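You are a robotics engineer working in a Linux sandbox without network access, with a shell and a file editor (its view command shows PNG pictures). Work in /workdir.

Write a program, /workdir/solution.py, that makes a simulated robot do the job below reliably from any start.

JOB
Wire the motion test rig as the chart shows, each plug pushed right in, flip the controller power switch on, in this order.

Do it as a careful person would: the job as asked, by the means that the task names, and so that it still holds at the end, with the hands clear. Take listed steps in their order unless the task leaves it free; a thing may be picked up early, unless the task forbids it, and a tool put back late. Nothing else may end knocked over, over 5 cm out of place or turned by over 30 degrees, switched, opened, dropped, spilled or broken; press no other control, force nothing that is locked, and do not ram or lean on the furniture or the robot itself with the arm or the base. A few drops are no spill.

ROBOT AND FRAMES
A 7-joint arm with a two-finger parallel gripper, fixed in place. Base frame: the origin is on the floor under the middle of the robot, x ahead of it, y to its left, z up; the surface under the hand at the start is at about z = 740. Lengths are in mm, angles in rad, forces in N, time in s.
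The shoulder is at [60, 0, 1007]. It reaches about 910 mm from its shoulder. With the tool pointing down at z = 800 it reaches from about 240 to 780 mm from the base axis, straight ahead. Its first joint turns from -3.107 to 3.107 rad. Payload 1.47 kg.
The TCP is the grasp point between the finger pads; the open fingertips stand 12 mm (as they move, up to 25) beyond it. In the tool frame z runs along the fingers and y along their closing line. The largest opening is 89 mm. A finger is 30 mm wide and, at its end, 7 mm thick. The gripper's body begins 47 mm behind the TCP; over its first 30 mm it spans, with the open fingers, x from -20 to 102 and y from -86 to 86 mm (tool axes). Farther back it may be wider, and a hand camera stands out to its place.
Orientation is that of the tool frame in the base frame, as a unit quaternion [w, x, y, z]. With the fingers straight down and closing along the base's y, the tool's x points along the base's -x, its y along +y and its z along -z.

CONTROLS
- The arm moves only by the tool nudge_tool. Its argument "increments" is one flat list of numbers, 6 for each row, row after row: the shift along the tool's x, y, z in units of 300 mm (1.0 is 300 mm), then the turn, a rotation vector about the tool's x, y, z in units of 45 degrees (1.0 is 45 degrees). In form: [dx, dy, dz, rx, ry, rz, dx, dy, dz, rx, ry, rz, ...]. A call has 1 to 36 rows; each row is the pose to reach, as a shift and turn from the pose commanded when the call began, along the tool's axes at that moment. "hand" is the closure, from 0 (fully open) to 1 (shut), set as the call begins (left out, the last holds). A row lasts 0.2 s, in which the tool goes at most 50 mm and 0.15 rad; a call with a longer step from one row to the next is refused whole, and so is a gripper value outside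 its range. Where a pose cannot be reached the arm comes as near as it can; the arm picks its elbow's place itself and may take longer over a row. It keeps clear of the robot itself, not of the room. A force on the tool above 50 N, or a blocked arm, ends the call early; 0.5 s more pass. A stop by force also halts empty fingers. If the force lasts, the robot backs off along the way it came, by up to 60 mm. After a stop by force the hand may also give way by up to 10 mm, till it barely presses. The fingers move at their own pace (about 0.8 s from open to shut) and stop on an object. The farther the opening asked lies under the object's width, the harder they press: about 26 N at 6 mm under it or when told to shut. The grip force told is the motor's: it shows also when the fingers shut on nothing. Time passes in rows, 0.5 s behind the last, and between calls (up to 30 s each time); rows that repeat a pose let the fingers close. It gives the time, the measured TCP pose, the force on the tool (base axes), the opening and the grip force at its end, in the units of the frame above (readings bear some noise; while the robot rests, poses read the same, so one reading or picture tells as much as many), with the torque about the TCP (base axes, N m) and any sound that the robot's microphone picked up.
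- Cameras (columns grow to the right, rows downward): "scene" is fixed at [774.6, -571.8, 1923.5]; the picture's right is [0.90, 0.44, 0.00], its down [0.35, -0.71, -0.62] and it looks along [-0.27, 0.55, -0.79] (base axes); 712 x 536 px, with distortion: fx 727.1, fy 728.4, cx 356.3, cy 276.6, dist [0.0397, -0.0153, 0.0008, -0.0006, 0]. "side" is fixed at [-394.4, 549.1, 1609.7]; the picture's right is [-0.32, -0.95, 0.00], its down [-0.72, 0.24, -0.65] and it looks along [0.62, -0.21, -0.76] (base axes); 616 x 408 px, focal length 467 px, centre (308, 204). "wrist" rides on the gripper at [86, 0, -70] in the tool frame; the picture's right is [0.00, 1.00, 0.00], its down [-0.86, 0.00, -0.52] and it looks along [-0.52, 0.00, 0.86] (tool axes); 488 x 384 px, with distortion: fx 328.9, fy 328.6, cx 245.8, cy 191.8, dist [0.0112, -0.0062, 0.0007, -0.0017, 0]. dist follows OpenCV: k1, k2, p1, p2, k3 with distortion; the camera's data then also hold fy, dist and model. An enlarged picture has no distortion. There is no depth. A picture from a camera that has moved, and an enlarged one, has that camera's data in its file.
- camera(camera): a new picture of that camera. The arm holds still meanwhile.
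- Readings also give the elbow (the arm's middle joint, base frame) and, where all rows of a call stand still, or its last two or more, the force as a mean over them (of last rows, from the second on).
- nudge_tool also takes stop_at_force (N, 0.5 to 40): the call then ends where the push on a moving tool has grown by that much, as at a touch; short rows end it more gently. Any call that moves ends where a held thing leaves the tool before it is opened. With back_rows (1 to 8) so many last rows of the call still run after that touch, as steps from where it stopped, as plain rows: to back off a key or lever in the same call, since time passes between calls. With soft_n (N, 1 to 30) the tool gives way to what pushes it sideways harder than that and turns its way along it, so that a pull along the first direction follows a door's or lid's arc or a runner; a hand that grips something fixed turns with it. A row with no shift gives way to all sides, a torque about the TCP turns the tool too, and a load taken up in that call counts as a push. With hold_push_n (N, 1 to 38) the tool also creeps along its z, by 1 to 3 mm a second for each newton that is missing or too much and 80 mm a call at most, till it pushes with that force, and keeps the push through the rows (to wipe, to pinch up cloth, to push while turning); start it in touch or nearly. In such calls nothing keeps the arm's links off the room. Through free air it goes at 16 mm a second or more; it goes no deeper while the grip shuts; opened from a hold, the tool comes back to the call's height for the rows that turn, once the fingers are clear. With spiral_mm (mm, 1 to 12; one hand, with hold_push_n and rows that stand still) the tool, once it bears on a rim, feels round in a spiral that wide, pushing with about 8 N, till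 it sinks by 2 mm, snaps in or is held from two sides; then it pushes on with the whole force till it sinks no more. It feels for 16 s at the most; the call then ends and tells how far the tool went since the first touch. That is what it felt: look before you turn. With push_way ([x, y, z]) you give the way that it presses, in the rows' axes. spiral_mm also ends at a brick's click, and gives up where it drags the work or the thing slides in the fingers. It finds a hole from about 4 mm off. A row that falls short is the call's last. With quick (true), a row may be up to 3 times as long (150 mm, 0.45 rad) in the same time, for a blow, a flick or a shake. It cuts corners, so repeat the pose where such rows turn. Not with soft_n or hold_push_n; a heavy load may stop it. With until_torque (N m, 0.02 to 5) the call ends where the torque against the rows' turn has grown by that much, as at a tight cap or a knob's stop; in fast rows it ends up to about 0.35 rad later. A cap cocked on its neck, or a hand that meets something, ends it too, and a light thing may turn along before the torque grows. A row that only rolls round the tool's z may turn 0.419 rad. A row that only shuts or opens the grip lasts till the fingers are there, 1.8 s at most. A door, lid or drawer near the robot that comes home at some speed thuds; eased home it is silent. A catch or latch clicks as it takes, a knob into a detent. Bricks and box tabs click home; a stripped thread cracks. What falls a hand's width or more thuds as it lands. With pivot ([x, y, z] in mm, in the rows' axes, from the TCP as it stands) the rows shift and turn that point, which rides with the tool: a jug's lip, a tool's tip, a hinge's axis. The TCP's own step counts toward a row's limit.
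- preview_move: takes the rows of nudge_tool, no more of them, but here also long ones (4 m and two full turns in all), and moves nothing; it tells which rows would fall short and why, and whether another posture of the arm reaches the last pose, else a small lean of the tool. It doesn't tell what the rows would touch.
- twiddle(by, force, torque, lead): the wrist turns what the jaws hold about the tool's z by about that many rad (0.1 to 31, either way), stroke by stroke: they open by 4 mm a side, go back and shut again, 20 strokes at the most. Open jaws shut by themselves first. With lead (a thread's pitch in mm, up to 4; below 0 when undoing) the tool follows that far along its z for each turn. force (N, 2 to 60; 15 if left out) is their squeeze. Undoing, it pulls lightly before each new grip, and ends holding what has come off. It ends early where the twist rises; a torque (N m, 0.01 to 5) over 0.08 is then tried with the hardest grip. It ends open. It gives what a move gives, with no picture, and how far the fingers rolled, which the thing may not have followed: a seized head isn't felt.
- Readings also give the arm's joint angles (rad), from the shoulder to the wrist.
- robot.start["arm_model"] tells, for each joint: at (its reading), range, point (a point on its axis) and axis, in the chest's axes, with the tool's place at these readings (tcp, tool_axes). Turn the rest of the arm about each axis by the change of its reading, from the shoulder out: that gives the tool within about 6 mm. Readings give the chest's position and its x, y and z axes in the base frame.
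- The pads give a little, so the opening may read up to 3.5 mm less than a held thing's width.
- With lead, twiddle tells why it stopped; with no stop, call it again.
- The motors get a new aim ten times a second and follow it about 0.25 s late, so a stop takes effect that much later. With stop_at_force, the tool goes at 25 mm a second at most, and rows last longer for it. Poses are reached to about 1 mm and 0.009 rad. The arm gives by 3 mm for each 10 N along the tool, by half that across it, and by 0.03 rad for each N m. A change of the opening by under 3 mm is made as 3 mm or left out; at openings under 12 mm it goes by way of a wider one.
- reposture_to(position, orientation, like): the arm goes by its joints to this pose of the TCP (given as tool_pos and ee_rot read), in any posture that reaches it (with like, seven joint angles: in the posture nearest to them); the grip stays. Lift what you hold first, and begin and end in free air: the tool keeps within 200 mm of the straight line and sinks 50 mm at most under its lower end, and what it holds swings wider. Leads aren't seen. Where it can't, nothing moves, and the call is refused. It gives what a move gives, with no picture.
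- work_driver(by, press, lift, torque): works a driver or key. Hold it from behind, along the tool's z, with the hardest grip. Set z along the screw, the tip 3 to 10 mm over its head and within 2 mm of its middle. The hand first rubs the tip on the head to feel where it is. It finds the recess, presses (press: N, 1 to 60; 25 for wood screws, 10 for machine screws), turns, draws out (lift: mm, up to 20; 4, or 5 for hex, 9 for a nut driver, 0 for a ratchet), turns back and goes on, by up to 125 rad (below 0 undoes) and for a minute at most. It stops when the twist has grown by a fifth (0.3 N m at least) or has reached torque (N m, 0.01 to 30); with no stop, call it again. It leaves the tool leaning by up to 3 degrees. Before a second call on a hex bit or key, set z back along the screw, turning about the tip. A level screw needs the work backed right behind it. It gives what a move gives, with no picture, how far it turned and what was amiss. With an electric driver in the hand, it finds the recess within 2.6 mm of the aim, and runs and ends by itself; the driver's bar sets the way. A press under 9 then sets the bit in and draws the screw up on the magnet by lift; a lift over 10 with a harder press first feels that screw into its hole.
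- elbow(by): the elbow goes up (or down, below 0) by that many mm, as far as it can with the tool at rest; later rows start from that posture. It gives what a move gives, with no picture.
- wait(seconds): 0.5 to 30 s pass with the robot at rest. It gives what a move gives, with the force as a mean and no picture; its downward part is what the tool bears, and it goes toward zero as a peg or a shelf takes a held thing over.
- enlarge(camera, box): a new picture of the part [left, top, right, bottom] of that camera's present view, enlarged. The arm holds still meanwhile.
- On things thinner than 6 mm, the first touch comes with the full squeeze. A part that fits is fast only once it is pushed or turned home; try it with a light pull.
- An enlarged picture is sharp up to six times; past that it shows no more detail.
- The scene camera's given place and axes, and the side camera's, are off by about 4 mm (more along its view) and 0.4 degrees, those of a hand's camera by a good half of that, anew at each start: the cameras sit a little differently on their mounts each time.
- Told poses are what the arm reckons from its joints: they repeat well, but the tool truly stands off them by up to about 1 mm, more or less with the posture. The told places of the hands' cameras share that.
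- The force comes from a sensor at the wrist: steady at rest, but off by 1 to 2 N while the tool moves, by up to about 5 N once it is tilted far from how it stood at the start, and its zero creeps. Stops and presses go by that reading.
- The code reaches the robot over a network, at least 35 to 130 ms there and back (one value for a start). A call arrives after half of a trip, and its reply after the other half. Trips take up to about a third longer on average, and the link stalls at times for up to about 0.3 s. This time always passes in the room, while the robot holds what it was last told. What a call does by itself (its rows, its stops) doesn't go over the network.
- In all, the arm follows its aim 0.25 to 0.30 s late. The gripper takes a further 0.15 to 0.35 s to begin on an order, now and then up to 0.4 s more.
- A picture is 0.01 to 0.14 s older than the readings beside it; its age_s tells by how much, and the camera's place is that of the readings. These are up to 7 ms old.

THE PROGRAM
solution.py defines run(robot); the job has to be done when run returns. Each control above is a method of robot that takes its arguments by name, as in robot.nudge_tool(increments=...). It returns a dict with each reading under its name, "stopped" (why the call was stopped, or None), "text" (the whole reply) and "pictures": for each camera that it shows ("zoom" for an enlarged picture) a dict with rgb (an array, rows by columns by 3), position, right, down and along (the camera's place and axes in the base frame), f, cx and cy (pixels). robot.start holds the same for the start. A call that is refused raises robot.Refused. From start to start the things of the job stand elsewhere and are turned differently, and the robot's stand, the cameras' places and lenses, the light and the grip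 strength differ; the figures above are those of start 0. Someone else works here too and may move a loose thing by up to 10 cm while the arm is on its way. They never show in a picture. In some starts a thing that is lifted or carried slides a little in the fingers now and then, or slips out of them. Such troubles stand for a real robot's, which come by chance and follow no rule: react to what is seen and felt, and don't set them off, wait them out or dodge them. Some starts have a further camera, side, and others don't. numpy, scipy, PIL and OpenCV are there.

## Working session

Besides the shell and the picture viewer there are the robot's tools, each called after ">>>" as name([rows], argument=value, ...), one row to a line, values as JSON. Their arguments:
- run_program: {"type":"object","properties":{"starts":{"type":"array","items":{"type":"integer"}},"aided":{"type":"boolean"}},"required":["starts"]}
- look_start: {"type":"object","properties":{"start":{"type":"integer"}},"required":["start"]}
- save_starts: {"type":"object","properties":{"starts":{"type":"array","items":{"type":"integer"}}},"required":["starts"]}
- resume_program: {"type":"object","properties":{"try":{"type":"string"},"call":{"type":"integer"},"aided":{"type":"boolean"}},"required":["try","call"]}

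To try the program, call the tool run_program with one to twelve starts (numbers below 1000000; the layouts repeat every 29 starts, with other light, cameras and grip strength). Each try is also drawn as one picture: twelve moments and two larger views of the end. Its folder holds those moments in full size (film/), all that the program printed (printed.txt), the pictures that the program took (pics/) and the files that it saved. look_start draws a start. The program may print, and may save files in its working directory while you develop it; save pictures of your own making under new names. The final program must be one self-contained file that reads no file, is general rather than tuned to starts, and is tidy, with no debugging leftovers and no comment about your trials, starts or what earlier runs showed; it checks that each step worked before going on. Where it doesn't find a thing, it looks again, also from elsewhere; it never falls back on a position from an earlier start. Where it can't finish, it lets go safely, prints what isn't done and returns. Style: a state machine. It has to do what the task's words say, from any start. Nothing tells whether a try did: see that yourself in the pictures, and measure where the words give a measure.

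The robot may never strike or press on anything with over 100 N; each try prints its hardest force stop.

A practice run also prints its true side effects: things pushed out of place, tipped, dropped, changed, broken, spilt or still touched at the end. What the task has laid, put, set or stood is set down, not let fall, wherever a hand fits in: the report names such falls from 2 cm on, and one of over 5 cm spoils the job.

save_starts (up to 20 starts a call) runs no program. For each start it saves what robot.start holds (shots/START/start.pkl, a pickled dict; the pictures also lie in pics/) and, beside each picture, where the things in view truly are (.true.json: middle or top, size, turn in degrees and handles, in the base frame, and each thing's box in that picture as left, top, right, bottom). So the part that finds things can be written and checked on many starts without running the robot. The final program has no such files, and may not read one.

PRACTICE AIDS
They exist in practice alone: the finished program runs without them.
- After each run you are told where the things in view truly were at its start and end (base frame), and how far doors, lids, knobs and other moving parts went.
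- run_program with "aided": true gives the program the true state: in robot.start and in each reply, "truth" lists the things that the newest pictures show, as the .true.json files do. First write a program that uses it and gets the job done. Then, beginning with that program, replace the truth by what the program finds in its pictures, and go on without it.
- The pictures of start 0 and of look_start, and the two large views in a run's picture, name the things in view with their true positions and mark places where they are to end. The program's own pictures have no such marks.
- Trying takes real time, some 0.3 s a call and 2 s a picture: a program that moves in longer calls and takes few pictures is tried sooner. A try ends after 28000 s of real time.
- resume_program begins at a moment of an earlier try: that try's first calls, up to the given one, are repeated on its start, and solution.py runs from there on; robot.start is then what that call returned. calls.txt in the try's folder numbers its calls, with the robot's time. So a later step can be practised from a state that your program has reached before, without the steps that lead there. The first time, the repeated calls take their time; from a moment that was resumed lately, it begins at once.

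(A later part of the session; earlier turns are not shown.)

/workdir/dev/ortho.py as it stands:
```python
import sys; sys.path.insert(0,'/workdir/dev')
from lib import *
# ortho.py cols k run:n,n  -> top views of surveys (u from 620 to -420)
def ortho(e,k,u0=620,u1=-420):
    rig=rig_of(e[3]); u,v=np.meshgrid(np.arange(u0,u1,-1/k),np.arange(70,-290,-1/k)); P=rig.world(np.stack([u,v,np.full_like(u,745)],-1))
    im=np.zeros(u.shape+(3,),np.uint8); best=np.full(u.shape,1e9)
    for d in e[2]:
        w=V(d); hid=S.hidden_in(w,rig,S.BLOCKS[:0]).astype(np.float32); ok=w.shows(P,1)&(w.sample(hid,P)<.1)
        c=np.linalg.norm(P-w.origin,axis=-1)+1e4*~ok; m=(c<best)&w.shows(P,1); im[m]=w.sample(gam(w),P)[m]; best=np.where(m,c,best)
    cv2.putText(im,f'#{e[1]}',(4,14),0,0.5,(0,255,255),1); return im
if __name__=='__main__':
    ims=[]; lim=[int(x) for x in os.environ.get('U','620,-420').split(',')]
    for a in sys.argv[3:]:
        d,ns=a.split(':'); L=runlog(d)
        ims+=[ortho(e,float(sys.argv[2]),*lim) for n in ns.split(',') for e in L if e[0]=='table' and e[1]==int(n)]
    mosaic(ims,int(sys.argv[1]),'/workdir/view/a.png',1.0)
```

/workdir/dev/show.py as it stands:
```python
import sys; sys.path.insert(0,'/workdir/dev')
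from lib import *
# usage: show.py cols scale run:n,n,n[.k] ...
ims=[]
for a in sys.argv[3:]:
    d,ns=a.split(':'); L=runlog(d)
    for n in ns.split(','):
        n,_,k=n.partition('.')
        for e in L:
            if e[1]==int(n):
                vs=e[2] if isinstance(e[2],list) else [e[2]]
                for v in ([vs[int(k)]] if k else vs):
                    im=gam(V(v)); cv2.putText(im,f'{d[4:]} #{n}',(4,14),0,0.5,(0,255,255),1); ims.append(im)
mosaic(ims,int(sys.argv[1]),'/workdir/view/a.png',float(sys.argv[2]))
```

>>> run_program(starts=[147,1002,178,207,187,193,197,174,176,179,185,198])

```text
start 147: the program ran to its end; ended at 1094 s after 590 calls; force stops 1, the hardest at 50 N; side effects: none; picture: runs/047_start147/film.png
truly, at the start (base frame, mm): red lead middle [255.0, 421.0, 743.0]; red plug middle [91.0, 507.0, 747.0], turned 63.0 degrees; red plug middle [418.0, 334.0, 747.0], turned -118.0 degrees; green lead middle [165.0, 436.0, 743.0]; green plug middle [50.0, 581.0, 747.0], turned 38.0 degrees; green plug middle [280.0, 291.0, 747.0], turned -142.0 degrees; blue lead middle [319.0, 538.0, 743.0]; blue plug middle [211.0, 684.0, 747.0], turned 38.0 degrees; blue plug middle [437.0, 396.0, 747.0], turned -142.0 degrees; white lead middle [484.0, 309.0, 743.0]; white plug middle [342.0, 427.0, 747.0], turned 50.0 degrees; white plug middle [626.0, 191.0, 747.0], turned -131.0 degrees; yellow lead middle [564.0, 162.0, 743.0]; yellow plug middle [495.0, 331.0, 747.0], turned 17.0 degrees; yellow plug middle [648.0, -2.0, 747.0], turned -156.0 degrees; controller power switch middle [518.0, 405.0, 818.0], turned to -0.0 degrees (shut 0.0, open 50.0)
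truly, at the end (base frame, mm): red lead middle [261.0, 493.0, 757.0]; red plug middle [252.0, 623.0, 778.0], turned -44.0 degrees; red plug middle [375.0, 500.0, 778.0], turned -45.0 degrees; green lead middle [287.0, 455.0, 759.0]; green plug middle [314.0, 561.0, 778.0], turned -45.0 degrees; green plug middle [406.0, 469.0, 778.0], turned -45.0 degrees; blue lead middle [458.0, 355.0, 761.0]; blue plug middle [436.0, 436.0, 778.0], turned -43.0 degrees; blue plug middle [555.0, 318.0, 778.0], turned -46.0 degrees; white lead middle [470.0, 285.0, 759.0]; white plug middle [469.0, 407.0, 778.0], turned -45.0 degrees; white plug middle [610.0, 266.0, 778.0], turned -45.0 degrees; yellow lead middle [527.0, 236.0, 761.0]; yellow plug middle [499.0, 375.0, 779.0], turned -46.0 degrees; yellow plug middle [659.0, 217.0, 778.0], turned -45.0 degrees; controller power switch middle [527.0, 414.0, 818.0], turned to 50.0 degrees (shut 0.0, open 50.0)
truly, parts that move: controller power switch turns from 0 (shut) to 50 (open) degrees: -0 at the start, -0 to 50 on the way, 50 at the end
the controller is switched on
1094 {'survey': 18, 'insert': 12, 'let_go': 1, 'slide': 4, 'lay_aside': 2, 'reseat': 1} {'controller X': 1.3, 'controller STOP': 0.3, 'controller PROBE': 1.6}

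start 1002: the program ran to its end; ended at 790 s after 438 calls; force stops 0; side effects: none; picture: runs/047_start1002/film.png
truly, at the start (base frame, mm): red lead middle [70.0, 460.0, 743.0]; red plug middle [-62.0, 589.0, 747.0], turned 46.0 degrees; red plug middle [202.0, 331.0, 747.0], turned -134.0 degrees; green lead middle [205.0, 473.0, 743.0]; green plug middle [65.0, 594.0, 747.0], turned 49.0 degrees; green plug middle [345.0, 353.0, 747.0], turned -131.0 degrees; blue lead middle [189.0, 598.0, 743.0]; blue plug middle [68.0, 735.0, 747.0], turned 41.0 degrees; blue plug middle [310.0, 460.0, 747.0], turned -139.0 degrees; white lead middle [407.0, 155.0, 743.0]; white plug middle [294.0, 302.0, 747.0], turned 37.0 degrees; white plug middle [520.0, 7.0, 747.0], turned -143.0 degrees; yellow lead middle [536.0, 229.0, 743.0]; yellow plug middle [429.0, 380.0, 747.0], turned 35.0 degrees; yellow plug middle [644.0, 78.0, 747.0], turned -145.0 degrees; controller power switch middle [483.0, 441.0, 818.0], turned to -0.0 degrees (shut 0.0, open 50.0)
truly, at the end (base frame, mm): red lead middle [215.0, 532.0, 758.0]; red plug middle [217.0, 658.0, 778.0], turned -45.0 degrees; red plug middle [340.0, 535.0, 778.0], turned -45.0 degrees; green lead middle [256.0, 485.0, 759.0]; green plug middle [279.0, 596.0, 778.0], turned -45.0 degrees; green plug middle [371.0, 504.0, 778.0], turned -44.0 degrees; blue lead middle [397.0, 417.0, 775.0]; blue plug middle [401.0, 472.0, 778.0], turned -45.0 degrees; blue plug middle [520.0, 353.0, 778.0], turned -46.0 degrees; white lead middle [443.0, 310.0, 759.0]; white plug middle [434.0, 442.0, 778.0], turned -45.0 degrees; white plug middle [574.0, 302.0, 778.0], turned -45.0 degrees; yellow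 lead middle [490.0, 273.0, 758.0]; yellow plug middle [465.0, 411.0, 778.0], turned -45.0 degrees; yellow plug middle [624.0, 252.0, 778.0], turned -45.0 degrees; controller power switch middle [491.0, 449.0, 818.0], turned to 50.0 degrees (shut 0.0, open 50.0)
truly, parts that move: controller power switch turns from 0 (shut) to 50 (open) degrees: -0 at the start, -0 to 50 on the way, 50 at the end
the controller is switched on
789 {'survey': 14, 'insert': 10, 'slide': 3} {'end stop': 0.3, 'Y motor': 0.3, 'controller STOP': 0.3}

start 178: the program ran to its end; ended at 1492 s after 832 calls; force stops 0; side effects: none; picture: runs/047_start178/film.png
truly, at the start (base frame, mm): red lead middle [36.0, 542.0, 746.0]; red plug middle [-101.0, 667.0, 747.0], turned 51.0 degrees; red plug middle [186.0, 434.0, 747.0], turned -129.0 degrees; green lead middle [106.0, 491.0, 747.0]; green plug middle [-52.0, 587.0, 747.0], turned 59.0 degrees; green plug middle [266.0, 397.0, 747.0], turned -121.0 degrees; blue lead middle [118.0, 408.0, 743.0]; blue plug middle [7.0, 555.0, 747.0], turned 37.0 degrees; blue plug middle [228.0, 262.0, 747.0], turned -143.0 degrees; white lead middle [530.0, 142.0, 744.0]; white plug middle [370.0, 233.0, 747.0], turned 68.0 degrees; white plug middle [672.0, 23.0, 747.0], turned -136.0 degrees; yellow lead middle [451.0, 260.0, 743.0]; yellow plug middle [352.0, 415.0, 747.0], turned 36.0 degrees; yellow plug middle [551.0, 104.0, 747.0], turned -141.0 degrees; controller power switch middle [448.0, 405.0, 818.0], turned to -0.0 degrees (shut 0.0, open 50.0)
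truly, at the end (base frame, mm): red lead middle [185.0, 492.0, 762.0]; red plug middle [181.0, 623.0, 778.0], turned 135.0 degrees; red plug middle [305.0, 500.0, 778.0], turned 135.0 degrees; green lead middle [154.0, 399.0, 770.0]; green plug middle [243.0, 561.0, 778.0], turned 134.0 degrees; green plug middle [155.0, 273.0, 750.0], turned 106.0 degrees; blue lead middle [355.0, 319.0, 759.0]; blue plug middle [366.0, 436.0, 778.0], turned -45.0 degrees; blue plug middle [484.0, 318.0, 778.0], turned -45.0 degrees; white lead middle [408.0, 274.0, 759.0]; white plug middle [398.0, 407.0, 778.0], turned -45.0 degrees; white plug middle [539.0, 266.0, 778.0], turned -45.0 degrees; yellow lead middle [452.0, 238.0, 758.0]; yellow plug middle [429.0, 376.0, 778.0], turned -45.0 degrees; yellow plug middle [588.0, 217.0, 778.0], turned -45.0 degrees; controller power switch middle [448.0, 405.0, 818.0], turned to -0.0 degrees (shut 0.0, open 50.0)
truly, parts that move: controller power switch turns from 0 (shut) to 50 (open) degrees: -0 at the start, -0 to -0 on the way, -0 at the end
not done: green plug into controller Y
not done: power switch
1491 {'survey': 29, 'insert': 10, 'lay_aside': 3, 'slide': 10, 'turn_over': 3} {'controller FAN': 1, 'controller Y': 7.099999999999999, 'controller X': 0.3, 'X motor': 1, 'Y motor': 1}

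start 207: the program ran to its end; ended at 772 s after 422 calls; force stops 0; side effects: none; picture: runs/047_start207/film.png
truly, at the start (base frame, mm): red lead middle [36.0, 542.0, 746.0]; red plug middle [-101.0, 667.0, 747.0], turned 51.0 degrees; red plug middle [186.0, 434.0, 747.0], turned -129.0 degrees; green lead middle [106.0, 491.0, 747.0]; green plug middle [-52.0, 587.0, 747.0], turned 59.0 degrees; green plug middle [266.0, 397.0, 747.0], turned -121.0 degrees; blue lead middle [118.0, 408.0, 743.0]; blue plug middle [7.0, 555.0, 747.0], turned 37.0 degrees; blue plug middle [228.0, 262.0, 747.0], turned -143.0 degrees; white lead middle [530.0, 142.0, 744.0]; white plug middle [370.0, 233.0, 747.0], turned 68.0 degrees; white plug middle [672.0, 23.0, 747.0], turned -136.0 degrees; yellow lead middle [451.0, 260.0, 743.0]; yellow plug middle [352.0, 415.0, 747.0], turned 36.0 degrees; yellow plug middle [551.0, 104.0, 747.0], turned -141.0 degrees; controller power switch middle [448.0, 405.0, 818.0], turned to -0.0 degrees (shut 0.0, open 50.0)
truly, at the end (base frame, mm): red lead middle [177.0, 496.0, 763.0]; red plug middle [182.0, 623.0, 778.0], turned -44.0 degrees; red plug middle [304.0, 500.0, 778.0], turned -45.0 degrees; green lead middle [249.0, 460.0, 794.0]; green plug middle [244.0, 561.0, 778.0], turned -45.0 degrees; green plug middle [335.0, 469.0, 779.0], turned -45.0 degrees; blue lead middle [355.0, 318.0, 759.0]; blue plug middle [366.0, 437.0, 778.0], turned -45.0 degrees; blue plug middle [484.0, 318.0, 778.0], turned -45.0 degrees; white lead middle [408.0, 274.0, 759.0]; white plug middle [398.0, 407.0, 778.0], turned -45.0 degrees; white plug middle [539.0, 266.0, 778.0], turned -45.0 degrees; yellow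 lead middle [452.0, 238.0, 758.0]; yellow plug middle [430.0, 376.0, 778.0], turned -45.0 degrees; yellow plug middle [588.0, 217.0, 778.0], turned -45.0 degrees; controller power switch middle [456.0, 414.0, 818.0], turned to 50.0 degrees (shut 0.0, open 50.0)
truly, parts that move: controller power switch turns from 0 (shut) to 50 (open) degrees: -0 at the start, -0 to 50 on the way, 50 at the end
the controller is switched on
772 {'survey': 13, 'insert': 10, 'slide': 1, 'let_go': 1} {'controller FAN': 0.3, 'Y motor': 1}

start 187: the program ran to its end; ended at 1180 s after 623 calls; force stops 0; side effects: none; picture: runs/047_start187/film.png
truly, at the start (base frame, mm): red lead middle [150.0, 417.0, 743.0]; red plug middle [13.0, 542.0, 747.0], turned 48.0 degrees; red plug middle [286.0, 292.0, 747.0], turned -133.0 degrees; green lead middle [254.0, 505.0, 744.0]; green plug middle [94.0, 598.0, 747.0], turned 60.0 degrees; green plug middle [415.0, 413.0, 747.0], turned -120.0 degrees; blue lead middle [252.0, 589.0, 743.0]; blue plug middle [170.0, 753.0, 747.0], turned 27.0 degrees; blue plug middle [338.0, 428.0, 748.0], turned -150.0 degrees; white lead middle [560.0, 215.0, 744.0]; white plug middle [431.0, 344.0, 747.0], turned 44.0 degrees; white plug middle [684.0, 80.0, 747.0], turned -139.0 degrees; yellow lead middle [609.0, 170.0, 744.0]; yellow plug middle [462.0, 282.0, 747.0], turned 50.0 degrees; yellow plug middle [761.0, 65.0, 747.0], turned -123.0 degrees; controller power switch middle [554.0, 370.0, 818.0], turned to -0.0 degrees (shut 0.0, open 50.0)
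truly, at the end (base frame, mm): red lead middle [285.0, 460.0, 764.0]; red plug middle [288.0, 587.0, 778.0], turned -44.0 degrees; red plug middle [411.0, 465.0, 778.0], turned -45.0 degrees; green lead middle [317.0, 424.0, 765.0]; green plug middle [350.0, 525.0, 778.0], turned -44.0 degrees; green plug middle [442.0, 434.0, 778.0], turned 135.0 degrees; blue lead middle [457.0, 341.0, 768.0]; blue plug middle [471.0, 401.0, 778.0], turned -45.0 degrees; blue plug middle [590.0, 283.0, 778.0], turned -47.0 degrees; white lead middle [526.0, 235.0, 757.0]; white plug middle [504.0, 371.0, 778.0], turned -45.0 degrees; white plug middle [645.0, 231.0, 778.0], turned -45.0 degrees; yellow lead middle [562.0, 200.0, 766.0]; yellow plug middle [535.0, 340.0, 778.0], turned -45.0 degrees; yellow plug middle [694.0, 181.0, 778.0], turned -45.0 degrees; controller power switch middle [562.0, 378.0, 818.0], turned to 50.0 degrees (shut 0.0, open 50.0)
truly, parts that move: controller power switch turns from 0 (shut) to 50 (open) degrees: -0 at the start, -0 to 50 on the way, 50 at the end
the controller is switched on
1179 {'survey': 19, 'insert': 14, 'lay_aside': 3, 'slide': 4, 'turn_over': 1} {'bed probe': 1, 'controller PROBE': 1, 'end stop': 1, 'fan': 0.3, 'controller Y': 1.9000000000000001}

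start 193: the program ran to its end; ended at 679 s after 373 calls; force stops 0; side effects: none; picture: runs/047_start193/film.png
truly, at the start (base frame, mm): red lead middle [56.0, 438.0, 743.0]; red plug middle [-74.0, 570.0, 747.0], turned 45.0 degrees; red plug middle [186.0, 307.0, 747.0], turned -135.0 degrees; green lead middle [233.0, 477.0, 744.0]; green plug middle [131.0, 631.0, 747.0], turned 34.0 degrees; green plug middle [335.0, 323.0, 747.0], turned -146.0 degrees; blue lead middle [152.0, 544.0, 744.0]; blue plug middle [2.0, 650.0, 747.0], turned 55.0 degrees; blue plug middle [301.0, 438.0, 747.0], turned -126.0 degrees; white lead middle [397.0, 119.0, 743.0]; white plug middle [260.0, 243.0, 747.0], turned 48.0 degrees; white plug middle [534.0, -6.0, 747.0], turned -132.0 degrees; yellow lead middle [517.0, 213.0, 743.0]; yellow plug middle [378.0, 335.0, 747.0], turned 49.0 degrees; yellow plug middle [657.0, 91.0, 747.0], turned -131.0 degrees; controller power switch middle [483.0, 370.0, 818.0], turned to -0.0 degrees (shut 0.0, open 50.0)
truly, at the end (base frame, mm): red lead middle [214.0, 462.0, 760.0]; red plug middle [217.0, 588.0, 778.0], turned -45.0 degrees; red plug middle [340.0, 465.0, 778.0], turned -45.0 degrees; green lead middle [270.0, 403.0, 762.0]; green plug middle [279.0, 525.0, 778.0], turned 135.0 degrees; green plug middle [371.0, 433.0, 778.0], turned 135.0 degrees; blue lead middle [381.0, 315.0, 766.0]; blue plug middle [400.0, 401.0, 778.0], turned -48.0 degrees; blue plug middle [519.0, 282.0, 778.0], turned -46.0 degrees; white lead middle [443.0, 239.0, 760.0]; white plug middle [434.0, 372.0, 778.0], turned -45.0 degrees; white plug middle [574.0, 231.0, 778.0], turned -45.0 degrees; yellow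 lead middle [488.0, 202.0, 758.0]; yellow plug middle [465.0, 341.0, 778.0], turned -45.0 degrees; yellow plug middle [624.0, 181.0, 778.0], turned -45.0 degrees; controller power switch middle [491.0, 378.0, 818.0], turned to 50.0 degrees (shut 0.0, open 50.0)
truly, parts that move: controller power switch turns from 0 (shut) to 50 (open) degrees: -0 at the start, -0 to 50 on the way, 50 at the end
the controller is switched on
679 {'survey': 11, 'insert': 10} {}

start 197: the program ran to its end; ended at 666 s after 377 calls; force stops 0; side effects: none; picture: runs/047_start197/film.png
truly, at the start (base frame, mm): red lead middle [259.0, 438.0, 744.0]; red plug middle [124.0, 561.0, 747.0], turned 47.0 degrees; red plug middle [392.0, 313.0, 747.0], turned -134.0 degrees; green lead middle [282.0, 415.0, 744.0]; green plug middle [177.0, 562.0, 747.0], turned 42.0 degrees; green plug middle [380.0, 261.0, 747.0], turned -144.0 degrees; blue lead middle [280.0, 573.0, 743.0]; blue plug middle [131.0, 679.0, 747.0], turned 55.0 degrees; blue plug middle [430.0, 468.0, 747.0], turned -125.0 degrees; white lead middle [663.0, 109.0, 744.0]; white plug middle [590.0, 278.0, 747.0], turned 28.0 degrees; white plug middle [755.0, -47.0, 747.0], turned -135.0 degrees; yellow lead middle [599.0, 200.0, 743.0]; yellow plug middle [468.0, 333.0, 747.0], turned 42.0 degrees; yellow plug middle [734.0, 71.0, 747.0], turned -139.0 degrees; controller power switch middle [589.0, 405.0, 818.0], turned to -0.0 degrees (shut 0.0, open 50.0)
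truly, at the end (base frame, mm): red lead middle [368.0, 499.0, 763.0]; red plug middle [323.0, 622.0, 778.0], turned -43.0 degrees; red plug middle [446.0, 500.0, 778.0], turned -44.0 degrees; green lead middle [402.0, 449.0, 770.0]; green plug middle [385.0, 561.0, 778.0], turned -46.0 degrees; green plug middle [477.0, 469.0, 779.0], turned -45.0 degrees; blue lead middle [502.0, 314.0, 760.0]; blue plug middle [507.0, 436.0, 778.0], turned -45.0 degrees; blue plug middle [626.0, 318.0, 778.0], turned -45.0 degrees; white lead middle [549.0, 274.0, 759.0]; white plug middle [540.0, 407.0, 778.0], turned -45.0 degrees; white plug middle [680.0, 266.0, 778.0], turned -45.0 degrees; yellow lead middle [595.0, 238.0, 758.0]; yellow plug middle [571.0, 376.0, 778.0], turned -45.0 degrees; yellow plug middle [730.0, 217.0, 778.0], turned -45.0 degrees; controller power switch middle [597.0, 414.0, 818.0], turned to 50.0 degrees (shut 0.0, open 50.0)
truly, parts that move: controller power switch turns from 0 (shut) to 50 (open) degrees: -0 at the start, -0 to 50 on the way, 50 at the end
the controller is switched on
666 {'survey': 11, 'insert': 10} {}

start 174: the program ran to its end; ended at 791 s after 434 calls; force stops 0; side effects: none; picture: runs/047_start174/film.png
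truly, at the start (base frame, mm): red lead middle [228.0, 438.0, 743.0]; red plug middle [83.0, 552.0, 747.0], turned 52.0 degrees; red plug middle [374.0, 323.0, 747.0], turned -128.0 degrees; green lead middle [88.0, 407.0, 743.0]; green plug middle [-26.0, 553.0, 747.0], turned 38.0 degrees; green plug middle [202.0, 261.0, 747.0], turned -142.0 degrees; blue lead middle [204.0, 584.0, 743.0]; blue plug middle [102.0, 736.0, 747.0], turned 34.0 degrees; blue plug middle [305.0, 431.0, 747.0], turned -146.0 degrees; white lead middle [520.0, 54.0, 743.0]; white plug middle [389.0, 185.0, 747.0], turned 46.0 degrees; white plug middle [656.0, -72.0, 747.0], turned -134.0 degrees; yellow lead middle [454.0, 227.0, 743.0]; yellow plug middle [365.0, 389.0, 747.0], turned 29.0 degrees; yellow plug middle [544.0, 64.0, 747.0], turned -151.0 degrees; controller power switch middle [483.0, 370.0, 818.0], turned to -0.0 degrees (shut 0.0, open 50.0)
truly, at the end (base frame, mm): red lead middle [241.0, 451.0, 758.0]; red plug middle [217.0, 587.0, 778.0], turned -43.0 degrees; red plug middle [340.0, 465.0, 778.0], turned -45.0 degrees; green lead middle [255.0, 416.0, 758.0]; green plug middle [279.0, 525.0, 778.0], turned -45.0 degrees; green plug middle [371.0, 434.0, 778.0], turned -45.0 degrees; blue lead middle [393.0, 281.0, 758.0]; blue plug middle [401.0, 401.0, 778.0], turned -45.0 degrees; blue plug middle [520.0, 282.0, 778.0], turned -45.0 degrees; white lead middle [443.0, 239.0, 760.0]; white plug middle [434.0, 372.0, 778.0], turned -45.0 degrees; white plug middle [574.0, 231.0, 778.0], turned -45.0 degrees; yellow lead middle [489.0, 202.0, 758.0]; yellow plug middle [465.0, 340.0, 778.0], turned -45.0 degrees; yellow plug middle [624.0, 181.0, 778.0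], turned -45.0 degrees; controller power switch middle [491.0, 378.0, 818.0], turned to 50.0 degrees (shut 0.0, open 50.0)
truly, parts that move: controller power switch turns from 0 (shut) to 50 (open) degrees: -0 at the start, -0 to 50 on the way, 50 at the end
the controller is switched on
791 {'survey': 13, 'insert': 11, 'slide': 1, 'lay_aside': 1} {'controller FAN': 1.3}

start 176: the program ran to its end; ended at 1619 s after 824 calls; force stops 0; side effects: none; picture: runs/047_start176/film.png
truly, at the start (base frame, mm): red lead middle [255.0, 421.0, 743.0]; red plug middle [91.0, 507.0, 747.0], turned 63.0 degrees; red plug middle [418.0, 334.0, 747.0], turned -118.0 degrees; green lead middle [165.0, 436.0, 743.0]; green plug middle [50.0, 581.0, 747.0], turned 38.0 degrees; green plug middle [280.0, 291.0, 747.0], turned -142.0 degrees; blue lead middle [319.0, 538.0, 743.0]; blue plug middle [211.0, 684.0, 747.0], turned 38.0 degrees; blue plug middle [437.0, 396.0, 747.0], turned -142.0 degrees; white lead middle [484.0, 309.0, 743.0]; white plug middle [343.0, 427.0, 747.0], turned 50.0 degrees; white plug middle [626.0, 191.0, 747.0], turned -132.0 degrees; yellow lead middle [564.0, 162.0, 743.0]; yellow plug middle [495.0, 330.0, 747.0], turned 17.0 degrees; yellow plug middle [648.0, -2.0, 747.0], turned -156.0 degrees; controller power switch middle [518.0, 405.0, 818.0], turned to -0.0 degrees (shut 0.0, open 50.0)
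truly, at the end (base frame, mm): red lead middle [262.0, 481.0, 764.0]; red plug middle [252.0, 623.0, 778.0], turned 134.0 degrees; red plug middle [408.0, 395.0, 751.0], turned 92.0 degrees; green lead middle [272.0, 484.0, 767.0]; green plug middle [314.0, 561.0, 778.0], turned -47.0 degrees; green plug middle [406.0, 469.0, 778.0], turned -46.0 degrees; blue lead middle [413.0, 345.0, 758.0]; blue plug middle [436.0, 436.0, 777.0], turned -45.0 degrees; blue plug middle [555.0, 318.0, 778.0], turned -46.0 degrees; white lead middle [469.0, 335.0, 761.0]; white plug middle [469.0, 407.0, 778.0], turned -46.0 degrees; white plug middle [609.0, 266.0, 778.0], turned -46.0 degrees; yellow lead middle [524.0, 237.0, 759.0]; yellow plug middle [500.0, 376.0, 778.0], turned -45.0 degrees; yellow plug middle [659.0, 217.0, 778.0], turned -45.0 degrees; controller power switch middle [518.0, 405.0, 818.0], turned to -0.0 degrees (shut 0.0, open 50.0)
truly, parts that move: controller power switch turns from 0 (shut) to 50 (open) degrees: -0 at the start, -0 to -0 on the way, -0 at the end
not done: red plug into controller X
not done: power switch
1618 {'survey': 32, 'insert': 9, 'let_go': 1, 'lay_aside': 1, 'turn_over': 1, 'slide': 16} {'controller X': 7.1999999999999975, 'X motor': 1}

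start 179: the program ran to its end; ended at 805 s after 438 calls; force stops 0; side effects: none; picture: runs/047_start179/film.png
truly, at the start (base frame, mm): red lead middle [70.0, 583.0, 743.0]; red plug middle [-30.0, 739.0, 747.0], turned 33.0 degrees; red plug middle [170.0, 428.0, 747.0], turned -147.0 degrees; green lead middle [232.0, 594.0, 743.0]; green plug middle [123.0, 744.0, 747.0], turned 36.0 degrees; green plug middle [340.0, 444.0, 747.0], turned -144.0 degrees; blue lead middle [171.0, 629.0, 743.0]; blue plug middle [79.0, 788.0, 747.0], turned 33.0 degrees; blue plug middle [278.0, 480.0, 747.0], turned -147.0 degrees; white lead middle [390.0, 226.0, 743.0]; white plug middle [257.0, 355.0, 747.0], turned 46.0 degrees; white plug middle [523.0, 97.0, 747.0], turned -134.0 degrees; yellow lead middle [513.0, 225.0, 743.0]; yellow plug middle [354.0, 320.0, 747.0], turned 59.0 degrees; yellow plug middle [673.0, 130.0, 747.0], turned -121.0 degrees; controller power switch middle [448.0, 476.0, 818.0], turned to -0.0 degrees (shut 0.0, open 50.0)
truly, at the end (base frame, mm): red lead middle [178.0, 568.0, 760.0]; red plug middle [182.0, 693.0, 778.0], turned -44.0 degrees; red plug middle [305.0, 571.0, 778.0], turned -45.0 degrees; green lead middle [224.0, 520.0, 758.0]; green plug middle [244.0, 631.0, 778.0], turned -45.0 degrees; green plug middle [336.0, 539.0, 778.0], turned -45.0 degrees; blue lead middle [361.0, 385.0, 759.0]; blue plug middle [366.0, 507.0, 778.0], turned -45.0 degrees; blue plug middle [484.0, 388.0, 778.0], turned -45.0 degrees; white lead middle [407.0, 345.0, 761.0]; white plug middle [398.0, 478.0, 778.0], turned -45.0 degrees; white plug middle [539.0, 337.0, 778.0], turned -45.0 degrees; yellow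 lead middle [453.0, 308.0, 759.0]; yellow plug middle [430.0, 446.0, 778.0], turned -45.0 degrees; yellow plug middle [588.0, 287.0, 778.0], turned -45.0 degrees; controller power switch middle [456.0, 484.0, 818.0], turned to 50.0 degrees (shut 0.0, open 50.0)
truly, parts that move: controller power switch turns from 0 (shut) to 50 (open) degrees: -0 at the start, -0 to 50 on the way, 50 at the end
the controller is switched on
805 {'survey': 13, 'insert': 11, 'lay_aside': 2} {'Y motor': 2}

start 185: the program ran to its end; ended at 1115 s after 610 calls; force stops 0; side effects: none; picture: runs/047_start185/film.png
truly, at the start (base frame, mm): red lead middle [398.0, 295.0, 743.0]; red plug middle [368.0, 477.0, 747.0], turned 9.0 degrees; red plug middle [429.0, 112.0, 747.0], turned -170.0 degrees; green lead middle [440.0, 360.0, 743.0]; green plug middle [446.0, 545.0, 747.0], turned -2.0 degrees; green plug middle [434.0, 175.0, 747.0], turned 178.0 degrees; blue lead middle [543.0, 263.0, 743.0]; blue plug middle [535.0, 446.0, 747.0], turned 3.0 degrees; blue plug middle [552.0, 80.0, 747.0], turned -177.0 degrees; white lead middle [484.0, -45.0, 744.0]; white plug middle [482.0, 141.0, 747.0], turned 3.0 degrees; white plug middle [504.0, -229.0, 747.0], turned -177.0 degrees; yellow lead middle [471.0, -147.0, 743.0]; yellow plug middle [498.0, 36.0, 747.0], turned -8.0 degrees; yellow plug middle [444.0, -331.0, 747.0], turned 172.0 degrees; controller power switch middle [603.0, 70.0, 818.0], turned to -0.0 degrees (shut 0.0, open 50.0)
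truly, at the end (base frame, mm): red lead middle [477.0, 325.0, 761.0]; red plug middle [569.0, 412.0, 777.0], turned -90.0 degrees; red plug middle [569.0, 238.0, 778.0], turned -90.0 degrees; green lead middle [474.0, 263.0, 758.0]; green plug middle [569.0, 324.0, 778.0], turned -90.0 degrees; green plug middle [569.0, 194.0, 778.0], turned -90.0 degrees; blue lead middle [468.0, 51.0, 753.0]; blue plug middle [567.0, 150.0, 778.0], turned -90.0 degrees; blue plug middle [500.0, -108.0, 748.0], turned -146.0 degrees; white lead middle [482.0, 5.0, 757.0]; white plug middle [569.0, 106.0, 778.0], turned -90.0 degrees; white plug middle [569.0, -93.0, 778.0], turned -90.0 degrees; yellow lead middle [489.0, -55.0, 758.0]; yellow plug middle [569.0, 62.0, 778.0], turned -90.0 degrees; yellow plug middle [569.0, -163.0, 778.0], turned -90.0 degrees; controller power switch middle [603.0, 70.0, 818.0], turned to -0.0 degrees (shut 0.0, open 50.0)
truly, parts that move: controller power switch turns from 0 (shut) to 50 (open) degrees: -0 at the start, -0 to -0 on the way, -0 at the end
not done: blue plug into fan
not done: power switch
1114 {'survey': 23, 'insert': 10, 'slide': 8} {'fan': 7.3}

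start 198: the program ran to its end; ended at 722 s after 401 calls; force stops 0; side effects: none; picture: runs/047_start198/film.png
truly, at the start (base frame, mm): red lead middle [148.0, 435.0, 743.0]; red plug middle [14.0, 562.0, 747.0], turned 47.0 degrees; red plug middle [283.0, 308.0, 747.0], turned -133.0 degrees; green lead middle [165.0, 470.0, 743.0]; green plug middle [34.0, 600.0, 747.0], turned 45.0 degrees; green plug middle [296.0, 339.0, 747.0], turned -135.0 degrees; blue lead middle [265.0, 554.0, 743.0]; blue plug middle [182.0, 717.0, 747.0], turned 27.0 degrees; blue plug middle [348.0, 390.0, 747.0], turned -153.0 degrees; white lead middle [461.0, 137.0, 743.0]; white plug middle [360.0, 292.0, 747.0], turned 33.0 degrees; white plug middle [562.0, -19.0, 747.0], turned -147.0 degrees; yellow lead middle [523.0, 150.0, 743.0]; yellow plug middle [410.0, 297.0, 747.0], turned 38.0 degrees; yellow plug middle [636.0, 3.0, 747.0], turned -142.0 degrees; controller power switch middle [518.0, 405.0, 818.0], turned to -0.0 degrees (shut 0.0, open 50.0)
truly, at the end (base frame, mm): red lead middle [249.0, 497.0, 761.0]; red plug middle [252.0, 623.0, 778.0], turned -45.0 degrees; red plug middle [375.0, 500.0, 778.0], turned -45.0 degrees; green lead middle [290.0, 451.0, 758.0]; green plug middle [314.0, 561.0, 778.0], turned -45.0 degrees; green plug middle [406.0, 469.0, 778.0], turned -45.0 degrees; blue lead middle [432.0, 314.0, 759.0]; blue plug middle [436.0, 436.0, 777.0], turned -45.0 degrees; blue plug middle [555.0, 318.0, 778.0], turned -45.0 degrees; white lead middle [479.0, 274.0, 759.0]; white plug middle [469.0, 407.0, 778.0], turned -45.0 degrees; white plug middle [610.0, 266.0, 778.0], turned -45.0 degrees; yellow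 lead middle [524.0, 237.0, 758.0]; yellow plug middle [500.0, 376.0, 778.0], turned -45.0 degrees; yellow plug middle [659.0, 217.0, 778.0], turned -45.0 degrees; controller power switch middle [527.0, 414.0, 818.0], turned to 50.0 degrees (shut 0.0, open 50.0)
truly, parts that move: controller power switch turns from 0 (shut) to 50 (open) degrees: -0 at the start, -0 to 50 on the way, 50 at the end
the controller is switched on
721 {'survey': 12, 'insert': 11, 'lay_aside': 1} {'bed probe': 1}
```

```bash
cd /workdir; dev/sum.sh 047_start185 047_start176 047_start178
```

```text
== 047_start185
#25 fan g(p0.22,r0.28,l1.52,c1.6) w14.3 q0.51 11.1F[-0.8,4.8]
#59 FAN w13.9 7.8ok | Y w15.2 13.4ok | Y motor w14.9 13.8ok | X w15.2 14.6ok | X motor w14.9 12.6ok | end stop w13.9 17.9ok | STOP w13.9 14.3ok | PROBE g(o24,l6,c1.5) w13.9 16.6ok | bed probe w13.9 18.2ok | 643s inspect 4.75 4.5 None 4.25 4.5 4.0 4.5 4.25 4.25 3.25
#375 fan(0.98) #377:slide ([-166,-69],plug,[-177,-58],by,[-0,-100])
#395 fan(0.99) #397:slide ([-166,-68],cord,[-130,-93],by,[50,-0])
#416 fan(0.99) #418:slide ([-167,-68],plug,[-179,-75],by,[50,-0])
#434 fan(0.99) g(p0.22,o21,s-7,l6,c9.1) DF #443:slide ([-167,-68],cord,[-134,-95],by,[50,-120])
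#463 fan(1.0) #465:slide ([-169,-66],plug,[-180,-55],by,[-0,-100])
#486 fan g(o21,s-7,l6,c5.7) DF #496:slide ([-170,-89],plug,[-182,-86],by,[38,-92])
#517 fan g(o21,s-7,l6,c5.5) DF #527:slide ([-172,-88],plug,[-182,-81],by,[38,-92])
#547 fan g(o21,s-7,l6,c5.7) DF #558:slide ([-174,-87],cord,[-104,-143],by,[46,-19])
#608 1110s finish
== 047_start176
#21 fan g(p0.12,r0.2,l1.6,c1) w14.8 9.3ok | FAN w14.0 10.9ok | X w14.8 #102:let_go
#115 STOP(0.82) g(o21,s-7,c3.1) w14.0 #126:lay_aside
#141 STOP w14.0 11.7ok | end stop w14.0 11.1ok | X motor w14.0 #218:turn_over
#235 bed probe w14.0 17.4ok | PROBE g(o24,l6,c1.5) w14.0 13.8ok | Y motor w14.8 12.5ok | Y w14.8 9.4ok | X motor w15.2 11.5ok | X #412:slide ([55,-83],cord,[204,-138],by,[130,0])
#429 X(0.88) #432:slide ([53,-79],plug,[53,-79],by,[38,-92])
#452 X(0.0) #458:slide ([56,-77],cord,[78,-113],by,[92,-92])
#478 X(0.81) #481:slide ([63,-57],cord,[144,-105],by,[130,0])
#506 X(0.75) #509:slide ([74,-58],cord,[190,-119],by,[130,0])
#528 X(0.66) #531:slide ([74,-58],cord,[160,-104],by,[130,0])
#554 X(0.67) g(o21,s-7,l6,c6.6) DF #564:slide ([78,-61],cord,[115,-81],by,[71,-71])
#584 X(0.0) #590:slide ([69,-57],cord,[166,-100],by,[75,0])
#612 X(0.0) #615:slide ([66,-54],cord,[158,-89],by,[75,0])
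#635 X(0.0) #641:slide ([71,-57],cord,[116,-83],by,[130,0])
#661 X(0.64) #664:slide ([75,-66],cord,[117,-80],by,[92,-92])
#685 X(0.0) #687:slide ([72,-51],cord,[228,-143],by,[120,50])
#705 X(0.0) #708:slide ([70,-51],cord,[206,-131],by,[130,0])
#730 X(0.0) #733:slide ([66,-54],cord,[115,-82],by,[92,-92])
#753 X(0.0) #755:slide ([74,-46],cord,[134,-94],by,[92,-92])
#775 X(0.0) #778:slide ([69,-54],cord,[186,-122],by,[100,0])
#823 1615s finish
== 047_start178
#24 end stop w14.0 10.8ok | PROBE g(r-0.2,l1.6,c0.8) w14.0 9.7ok | STOP w14.0 13.2ok | bed probe w14.0 11.3ok | fan w14.0 12.7ok | FAN(0.97) g(o24,l6,c1.5) w14.0 #212:lay_aside
#226 Y g(p0.34,r-0.2,l1.6,c1.5) w15.5 dp-0.104 13.1F[0.6,-2.1] q0.57 dp-0.351 #252:lay_aside
#267 X #269:slide ([9,-184],plug,[11,-179],by,[19,46])
#290 X motor g(p0.12,o21,c0.5) w14.8 #304:lay_aside
#319 X g(o24,l6,c1.5) w15.2 11.7ok | FAN w14.0 8.8ok | X motor w14.8 13.8ok | Y g(o21,s-7,c3.1) #428:slide ([205,-90],plug,[205,-90],by,[30,-0])
#449 Y w14.0 #457:turn_over
#475 Y motor w14.0 #486:turn_over
#504 Y motor w15.2 8.8ok | Y w14.0 #542:turn_over
#562 Y #577:slide ([53,-215],plug,[53,-215],by,[28,11])
#600 Y #612:slide ([73,-228],plug,[73,-228],by,[-21,21])
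#635 Y #650:slide ([75,-235],plug,[75,-235],by,[12,28])
#671 Y #684:slide ([84,-240],plug,[84,-240],by,[30,-0])
#704 Y #717:slide ([109,-247],plug,[109,-247],by,[-11,28])
#735 Y #747:slide ([114,-256],plug,[114,-256],by,[35,35])
#767 Y(0.66) #773:slide None
#783 Y(0.68) #792:slide None
#831 1488s finish
```

```bash
cd /workdir; sed -n 4,30p runs/047_start185/log.txt | cut -c1-220; python3 dev/show.py 4 0.9 047_start185:27,$(grep "held #" runs/047_start185/log.txt | head -1 | awk '{print $2}' | tr -d '#'),59,377,397,465,488,549
```

```text
     table #25 b(9,-29,-87|1.32) b(373,-45,93|1.28) g(469,-132,87|1.25) g(108,-145,-93|1.24) r(401,-210,99|1.28) r(44,-152,-79|1.27) w(66,-98,94|1.17) w(-295,-77,-86|1.13) y(-37,-83,79|1.37) y(-395,-136,-99|1.34)
#25 38s choose 
#25 38s aim ('blue', 'fan', 1.32)
     table #27 b(13,-26,-86|1.25) w(69,-96,93|1.12) y(-43,-81,-80|0.88)
#27 43s grip {'p': 0.22, 'r': 0.28, 'o': 26, 's': 5, 'l': np.float64(1.52), 'c': 1.6}
#34 57s lift 14.3
#35 60s carry 
#37 68s check_hold ([-0.3, 0.1, 0.3], 14.3)
     held #38 [19.8, 0.0, 30.9] d [1.4, 1.8, 5.0] roll 0.06 pitch 0.22 d 0.006 q 0.51 w 14.3
#38 68s insert 
     #43 STOP stopped in row 6: the force on the tool changed by as much as was aske  F [-0.6, -0.4, -0.5] z 808.5 w 14.3
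     #44 STOP stopped in row 5: the held thing left the tool; the commanded pose is   F [0.3, -0.2, -0.2] z 810.9 w 0.0
     push 38 soft from 11.1 False face-socket [-0.8, 4.8, 2.5] F [-0.2, 0.3, -0.2] w 0.0 tilt [-0.0, -0.002, -0.004]
     push 2 soft from -4.8 False face-socket [-0.4, 8.9, 2.6] F [-0.5, -4.1, 1.6] w 0.0 tilt [0.004, -0.002, -0.002]
#45 80s back_off 
#46 82s release 
#49 88s survey 
     table #59 b(210,-91,71|1.32) g(107,-146,-91|1.25) g(470,-132,88|1.23) r(45,-152,-81|1.28) r(401,-210,98|1.28) w(-295,-77,-88|1.24) w(67,-99,91|1.12) y(-37,-83,79|1.37) y(-395,-136,-96|1.29)
#59 102s choose 
#59 102s aim ('blue', 'controller FAN', 1.32)
     table #61 b(209,-88,71|1.21)
#61 106s grip {'p': 0.0, 'r': -0.0, 'o': 26, 's': 5, 'l': np.float64(1.8), 'c': 0.0}
#67 120s lift 13.9
#68 121s carry 
#70 130s check_hold ([0.5, 0.2, -0.2], 13.9)
     held #71 [19.6, -0.0, 20.4] d [1.9, -0.4, 2.4] roll -0.02 pitch 0.0 d 0.008 q 0.73 w 13.9
#71 130s insert 
```

View /workdir/view/a.png

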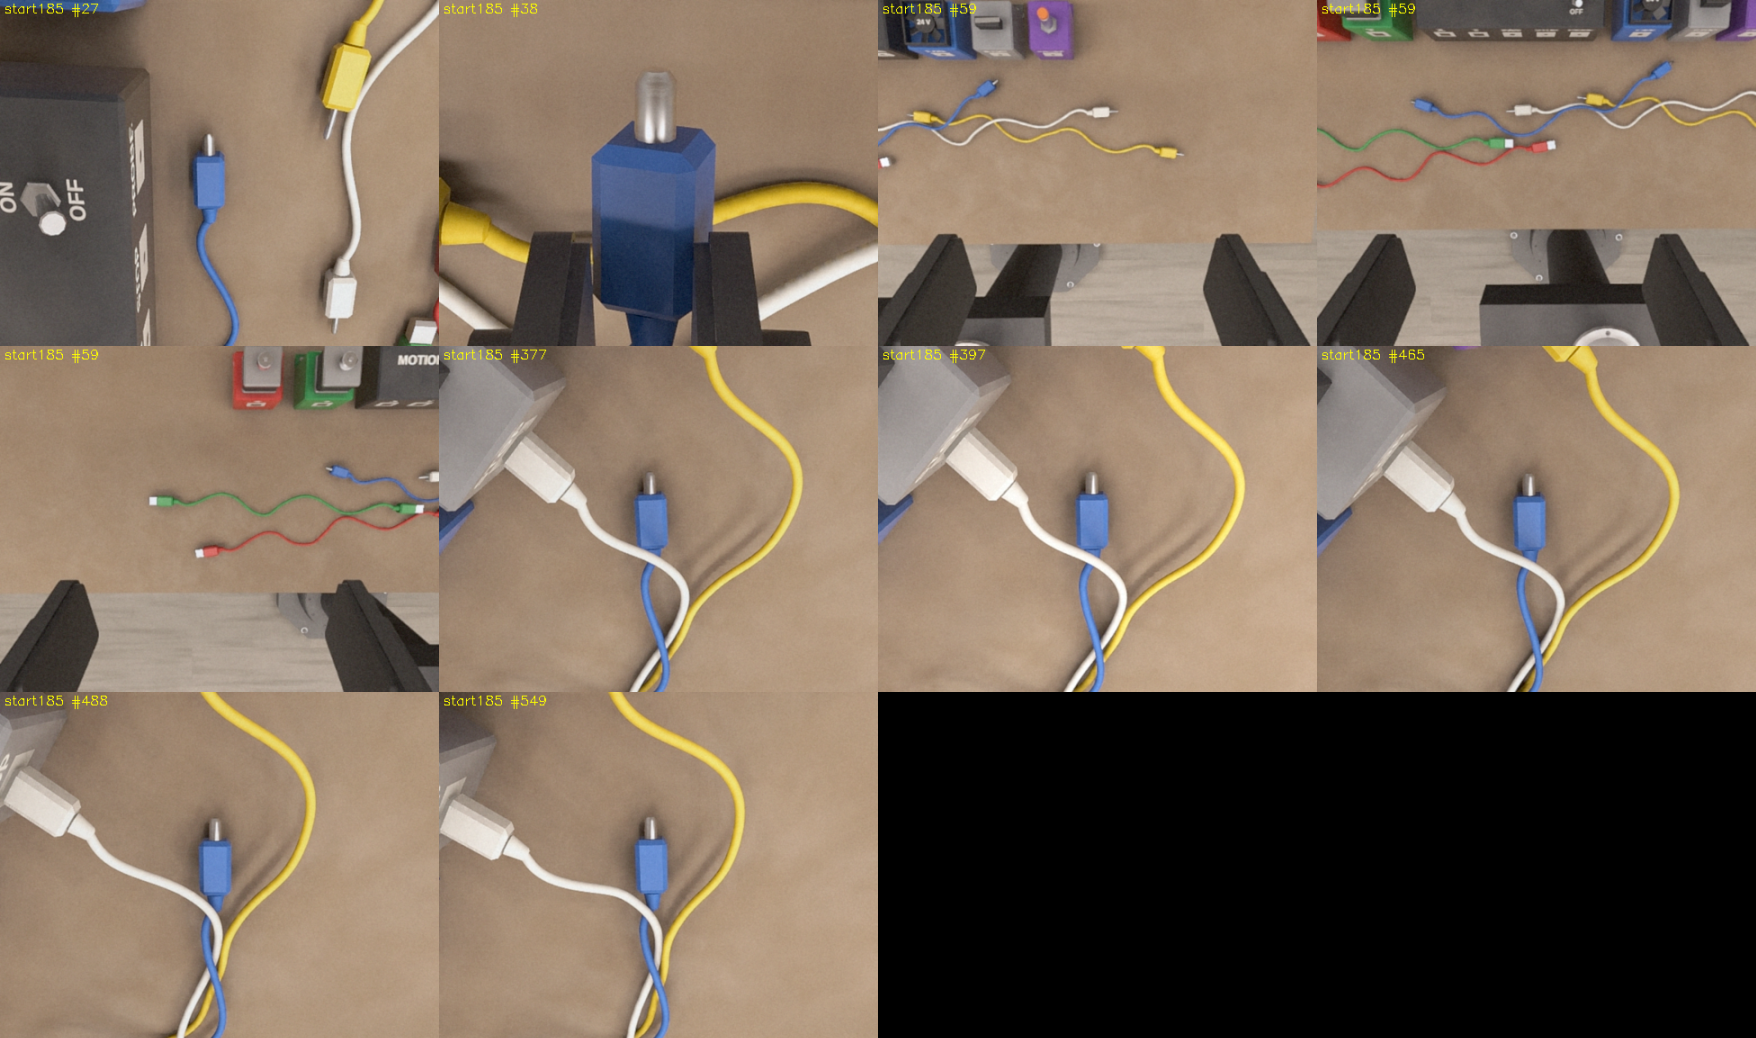

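```bash
cd /workdir; awk '/^#375/,/^#560/' runs/047_start185/log.txt | grep -v "choose\|survey\|aim" | sed 's/the force on the tool changed by as much as was aske*//; s/stopped in //' | cut -c1-130 | head -60
```

```text
     table #377 b(-165,-68,-44|1.10)
#377 672s slide ([-0.1, 0.0, -0.1], 88.7)
     slideplan ([-166.0, -69.0], 'plug', [-177.0, -58.0], 'by', [-0.0, -100.0])
     table #395 b(-167,-68,-45|0.99)
     table #397 b(-166,-68,-44|1.08)
#397 717s slide ([-0.1, 0.0, -0.1], 88.7)
     slideplan ([-166.0, -68.0], 'cord', [-130.0, -93.0], 'by', [50.0, -0.0])
     table #416 b(-168,-68,-46|0.99)
     table #418 b(-167,-68,-45|1.05)
#418 757s slide ([-0.1, 0.0, -0.1], 88.7)
     slideplan ([-167.0, -68.0], 'plug', [-179.0, -75.0], 'by', [50.0, -0.0])
     table #434 b(-169,-68,-46|0.99)
     table #436 b(-167,-68,-45|1.08)
#436 796s grip {'p': 0.22, 'r': 0.0, 'o': 21, 's': -7, 'l': np.float64(6.0), 'c': 9.1}
     #440 STOP row 5:   F [-0.2, -0.5, 0.8] z 790.1 w 21.1
     descend failed, off [0.6, -0.3, 16.7] joints [-0.35, 0.21, 0.14, 2.42, -0.42, 0.36, 0.96]
#443 812s slide ([-0.4, -0.1, 0.2], 21.1)
     slideplan ([-167.0, -68.0], 'cord', [-134.0, -95.0], 'by', [50.0, -120.0])
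     table #463 b(-170,-66,-46|1.00)
     table #465 b(-168,-66,-45|1.09)
#465 851s slide ([-0.4, 0.0, 0.2], 88.7)
     slideplan ([-169.0, -66.0], 'plug', [-180.0, -55.0], 'by', [-0.0, -100.0])
     #472 STOP row 13:   F [0.0, -0.2, -0.2] z 776.6 w 0.0
     #474 STOP row 14:   F [-1.3, 0.8, 4.0] z 776.5 w 0.0
     table #486 b(-170,-88,-53|1.13)
     table #488 b(-169,-89,-53|1.18)
#488 902s grip {'p': 0.0, 'r': 0.0, 'o': 21, 's': -7, 'l': np.float64(6.0), 'c': 5.7}
     #493 STOP row 7:   F [1.4, -0.5, 1.3] z 775.3 w 20.8
     descend failed, off [0.8, -0.1, 4.6] joints [-0.15, 0.26, -0.08, 2.34, 0.04, 0.54, 0.66]
#496 920s slide ([-0.1, -0.0, -0.1], 20.5)
     slideplan ([-170.0, -89.0], 'plug', [-182.0, -86.0], 'by', [38.0, -92.0])
     table #517 b(-173,-88,-56|1.16)
     table #519 b(-172,-88,-55|1.22)
#519 960s grip {'p': 0.0, 'r': 0.0, 'o': 21, 's': -7, 'l': np.float64(6.0), 'c': 5.5}
     #524 STOP row 7:   F [1.2, -0.5, 0.7] z 775.2 w 21.1
     descend failed, off [1.6, 0.1, 4.5] joints [-0.21, 0.26, -0.03, 2.34, 0.01, 0.53, 0.73]
#527 978s slide ([-0.2, 0.0, -0.0], 21.1)
     slideplan ([-172.0, -88.0], 'plug', [-182.0, -81.0], 'by', [38.0, -92.0])
     table #547 b(-175,-87,-57|1.18)
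     table #549 b(-173,-87,-56|1.21)
#549 1018s grip {'p': 0.0, 'r': 0.0, 'o': 21, 's': -7, 'l': np.float64(6.0), 'c': 5.7}
     #555 STOP row 7:   F [2.0, -0.7, 0.9] z 775.0 w 20.8
     descend failed, off [0.9, 0.2, 4.3] joints [0.06, 0.28, -0.3, 2.33, 0.16, 0.54, 0.63]
#558 1037s slide ([0.1, 0.0, -0.3], 20.8)
     slideplan ([-174.0, -87.0], 'cord', [-104.0, -143.0], 'by', [46.0, -19.0])
     table #576 b(-175,-85,-56|1.16)
     table #587 b(-175,-85,-56|1.14)
     table #599 b(-175,-85,-56|1.13)
     table #608 b(-175,-85,-56|1.16)
#608 1110s finish 
```

```bash
cd /workdir; T() { grep "table #" runs/$1/log.txt | awk '{print $2}' | tr -d '#' | paste -sd,; }; T 047_start176; T 047_start178; U=560,-300 python3 dev/ortho.py 2 1.0 047_start176:21,86,115,206,235,375,409,429,478,823
```

```text
21,24,56,59,89,91,115,117,141,144,174,176,205,208,235,238,269,272,303,306,337,339,371,374,409,412,429,432,452,455,458,478,481,506,509,528,531,554,556,584,587,590,612,615,635,638,641,661,664,685,687,705,708,730,733,753,755,775,778,799,807,815,823
24,26,56,59,96,98,131,133,164,167,198,200,226,228,267,269,290,293,319,321,353,355,386,388,417,419,449,451,475,477,504,506,534,536,562,565,600,603,635,638,671,673,704,706,735,737,767,770,773,783,786,789,792,802,812,821,831
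```

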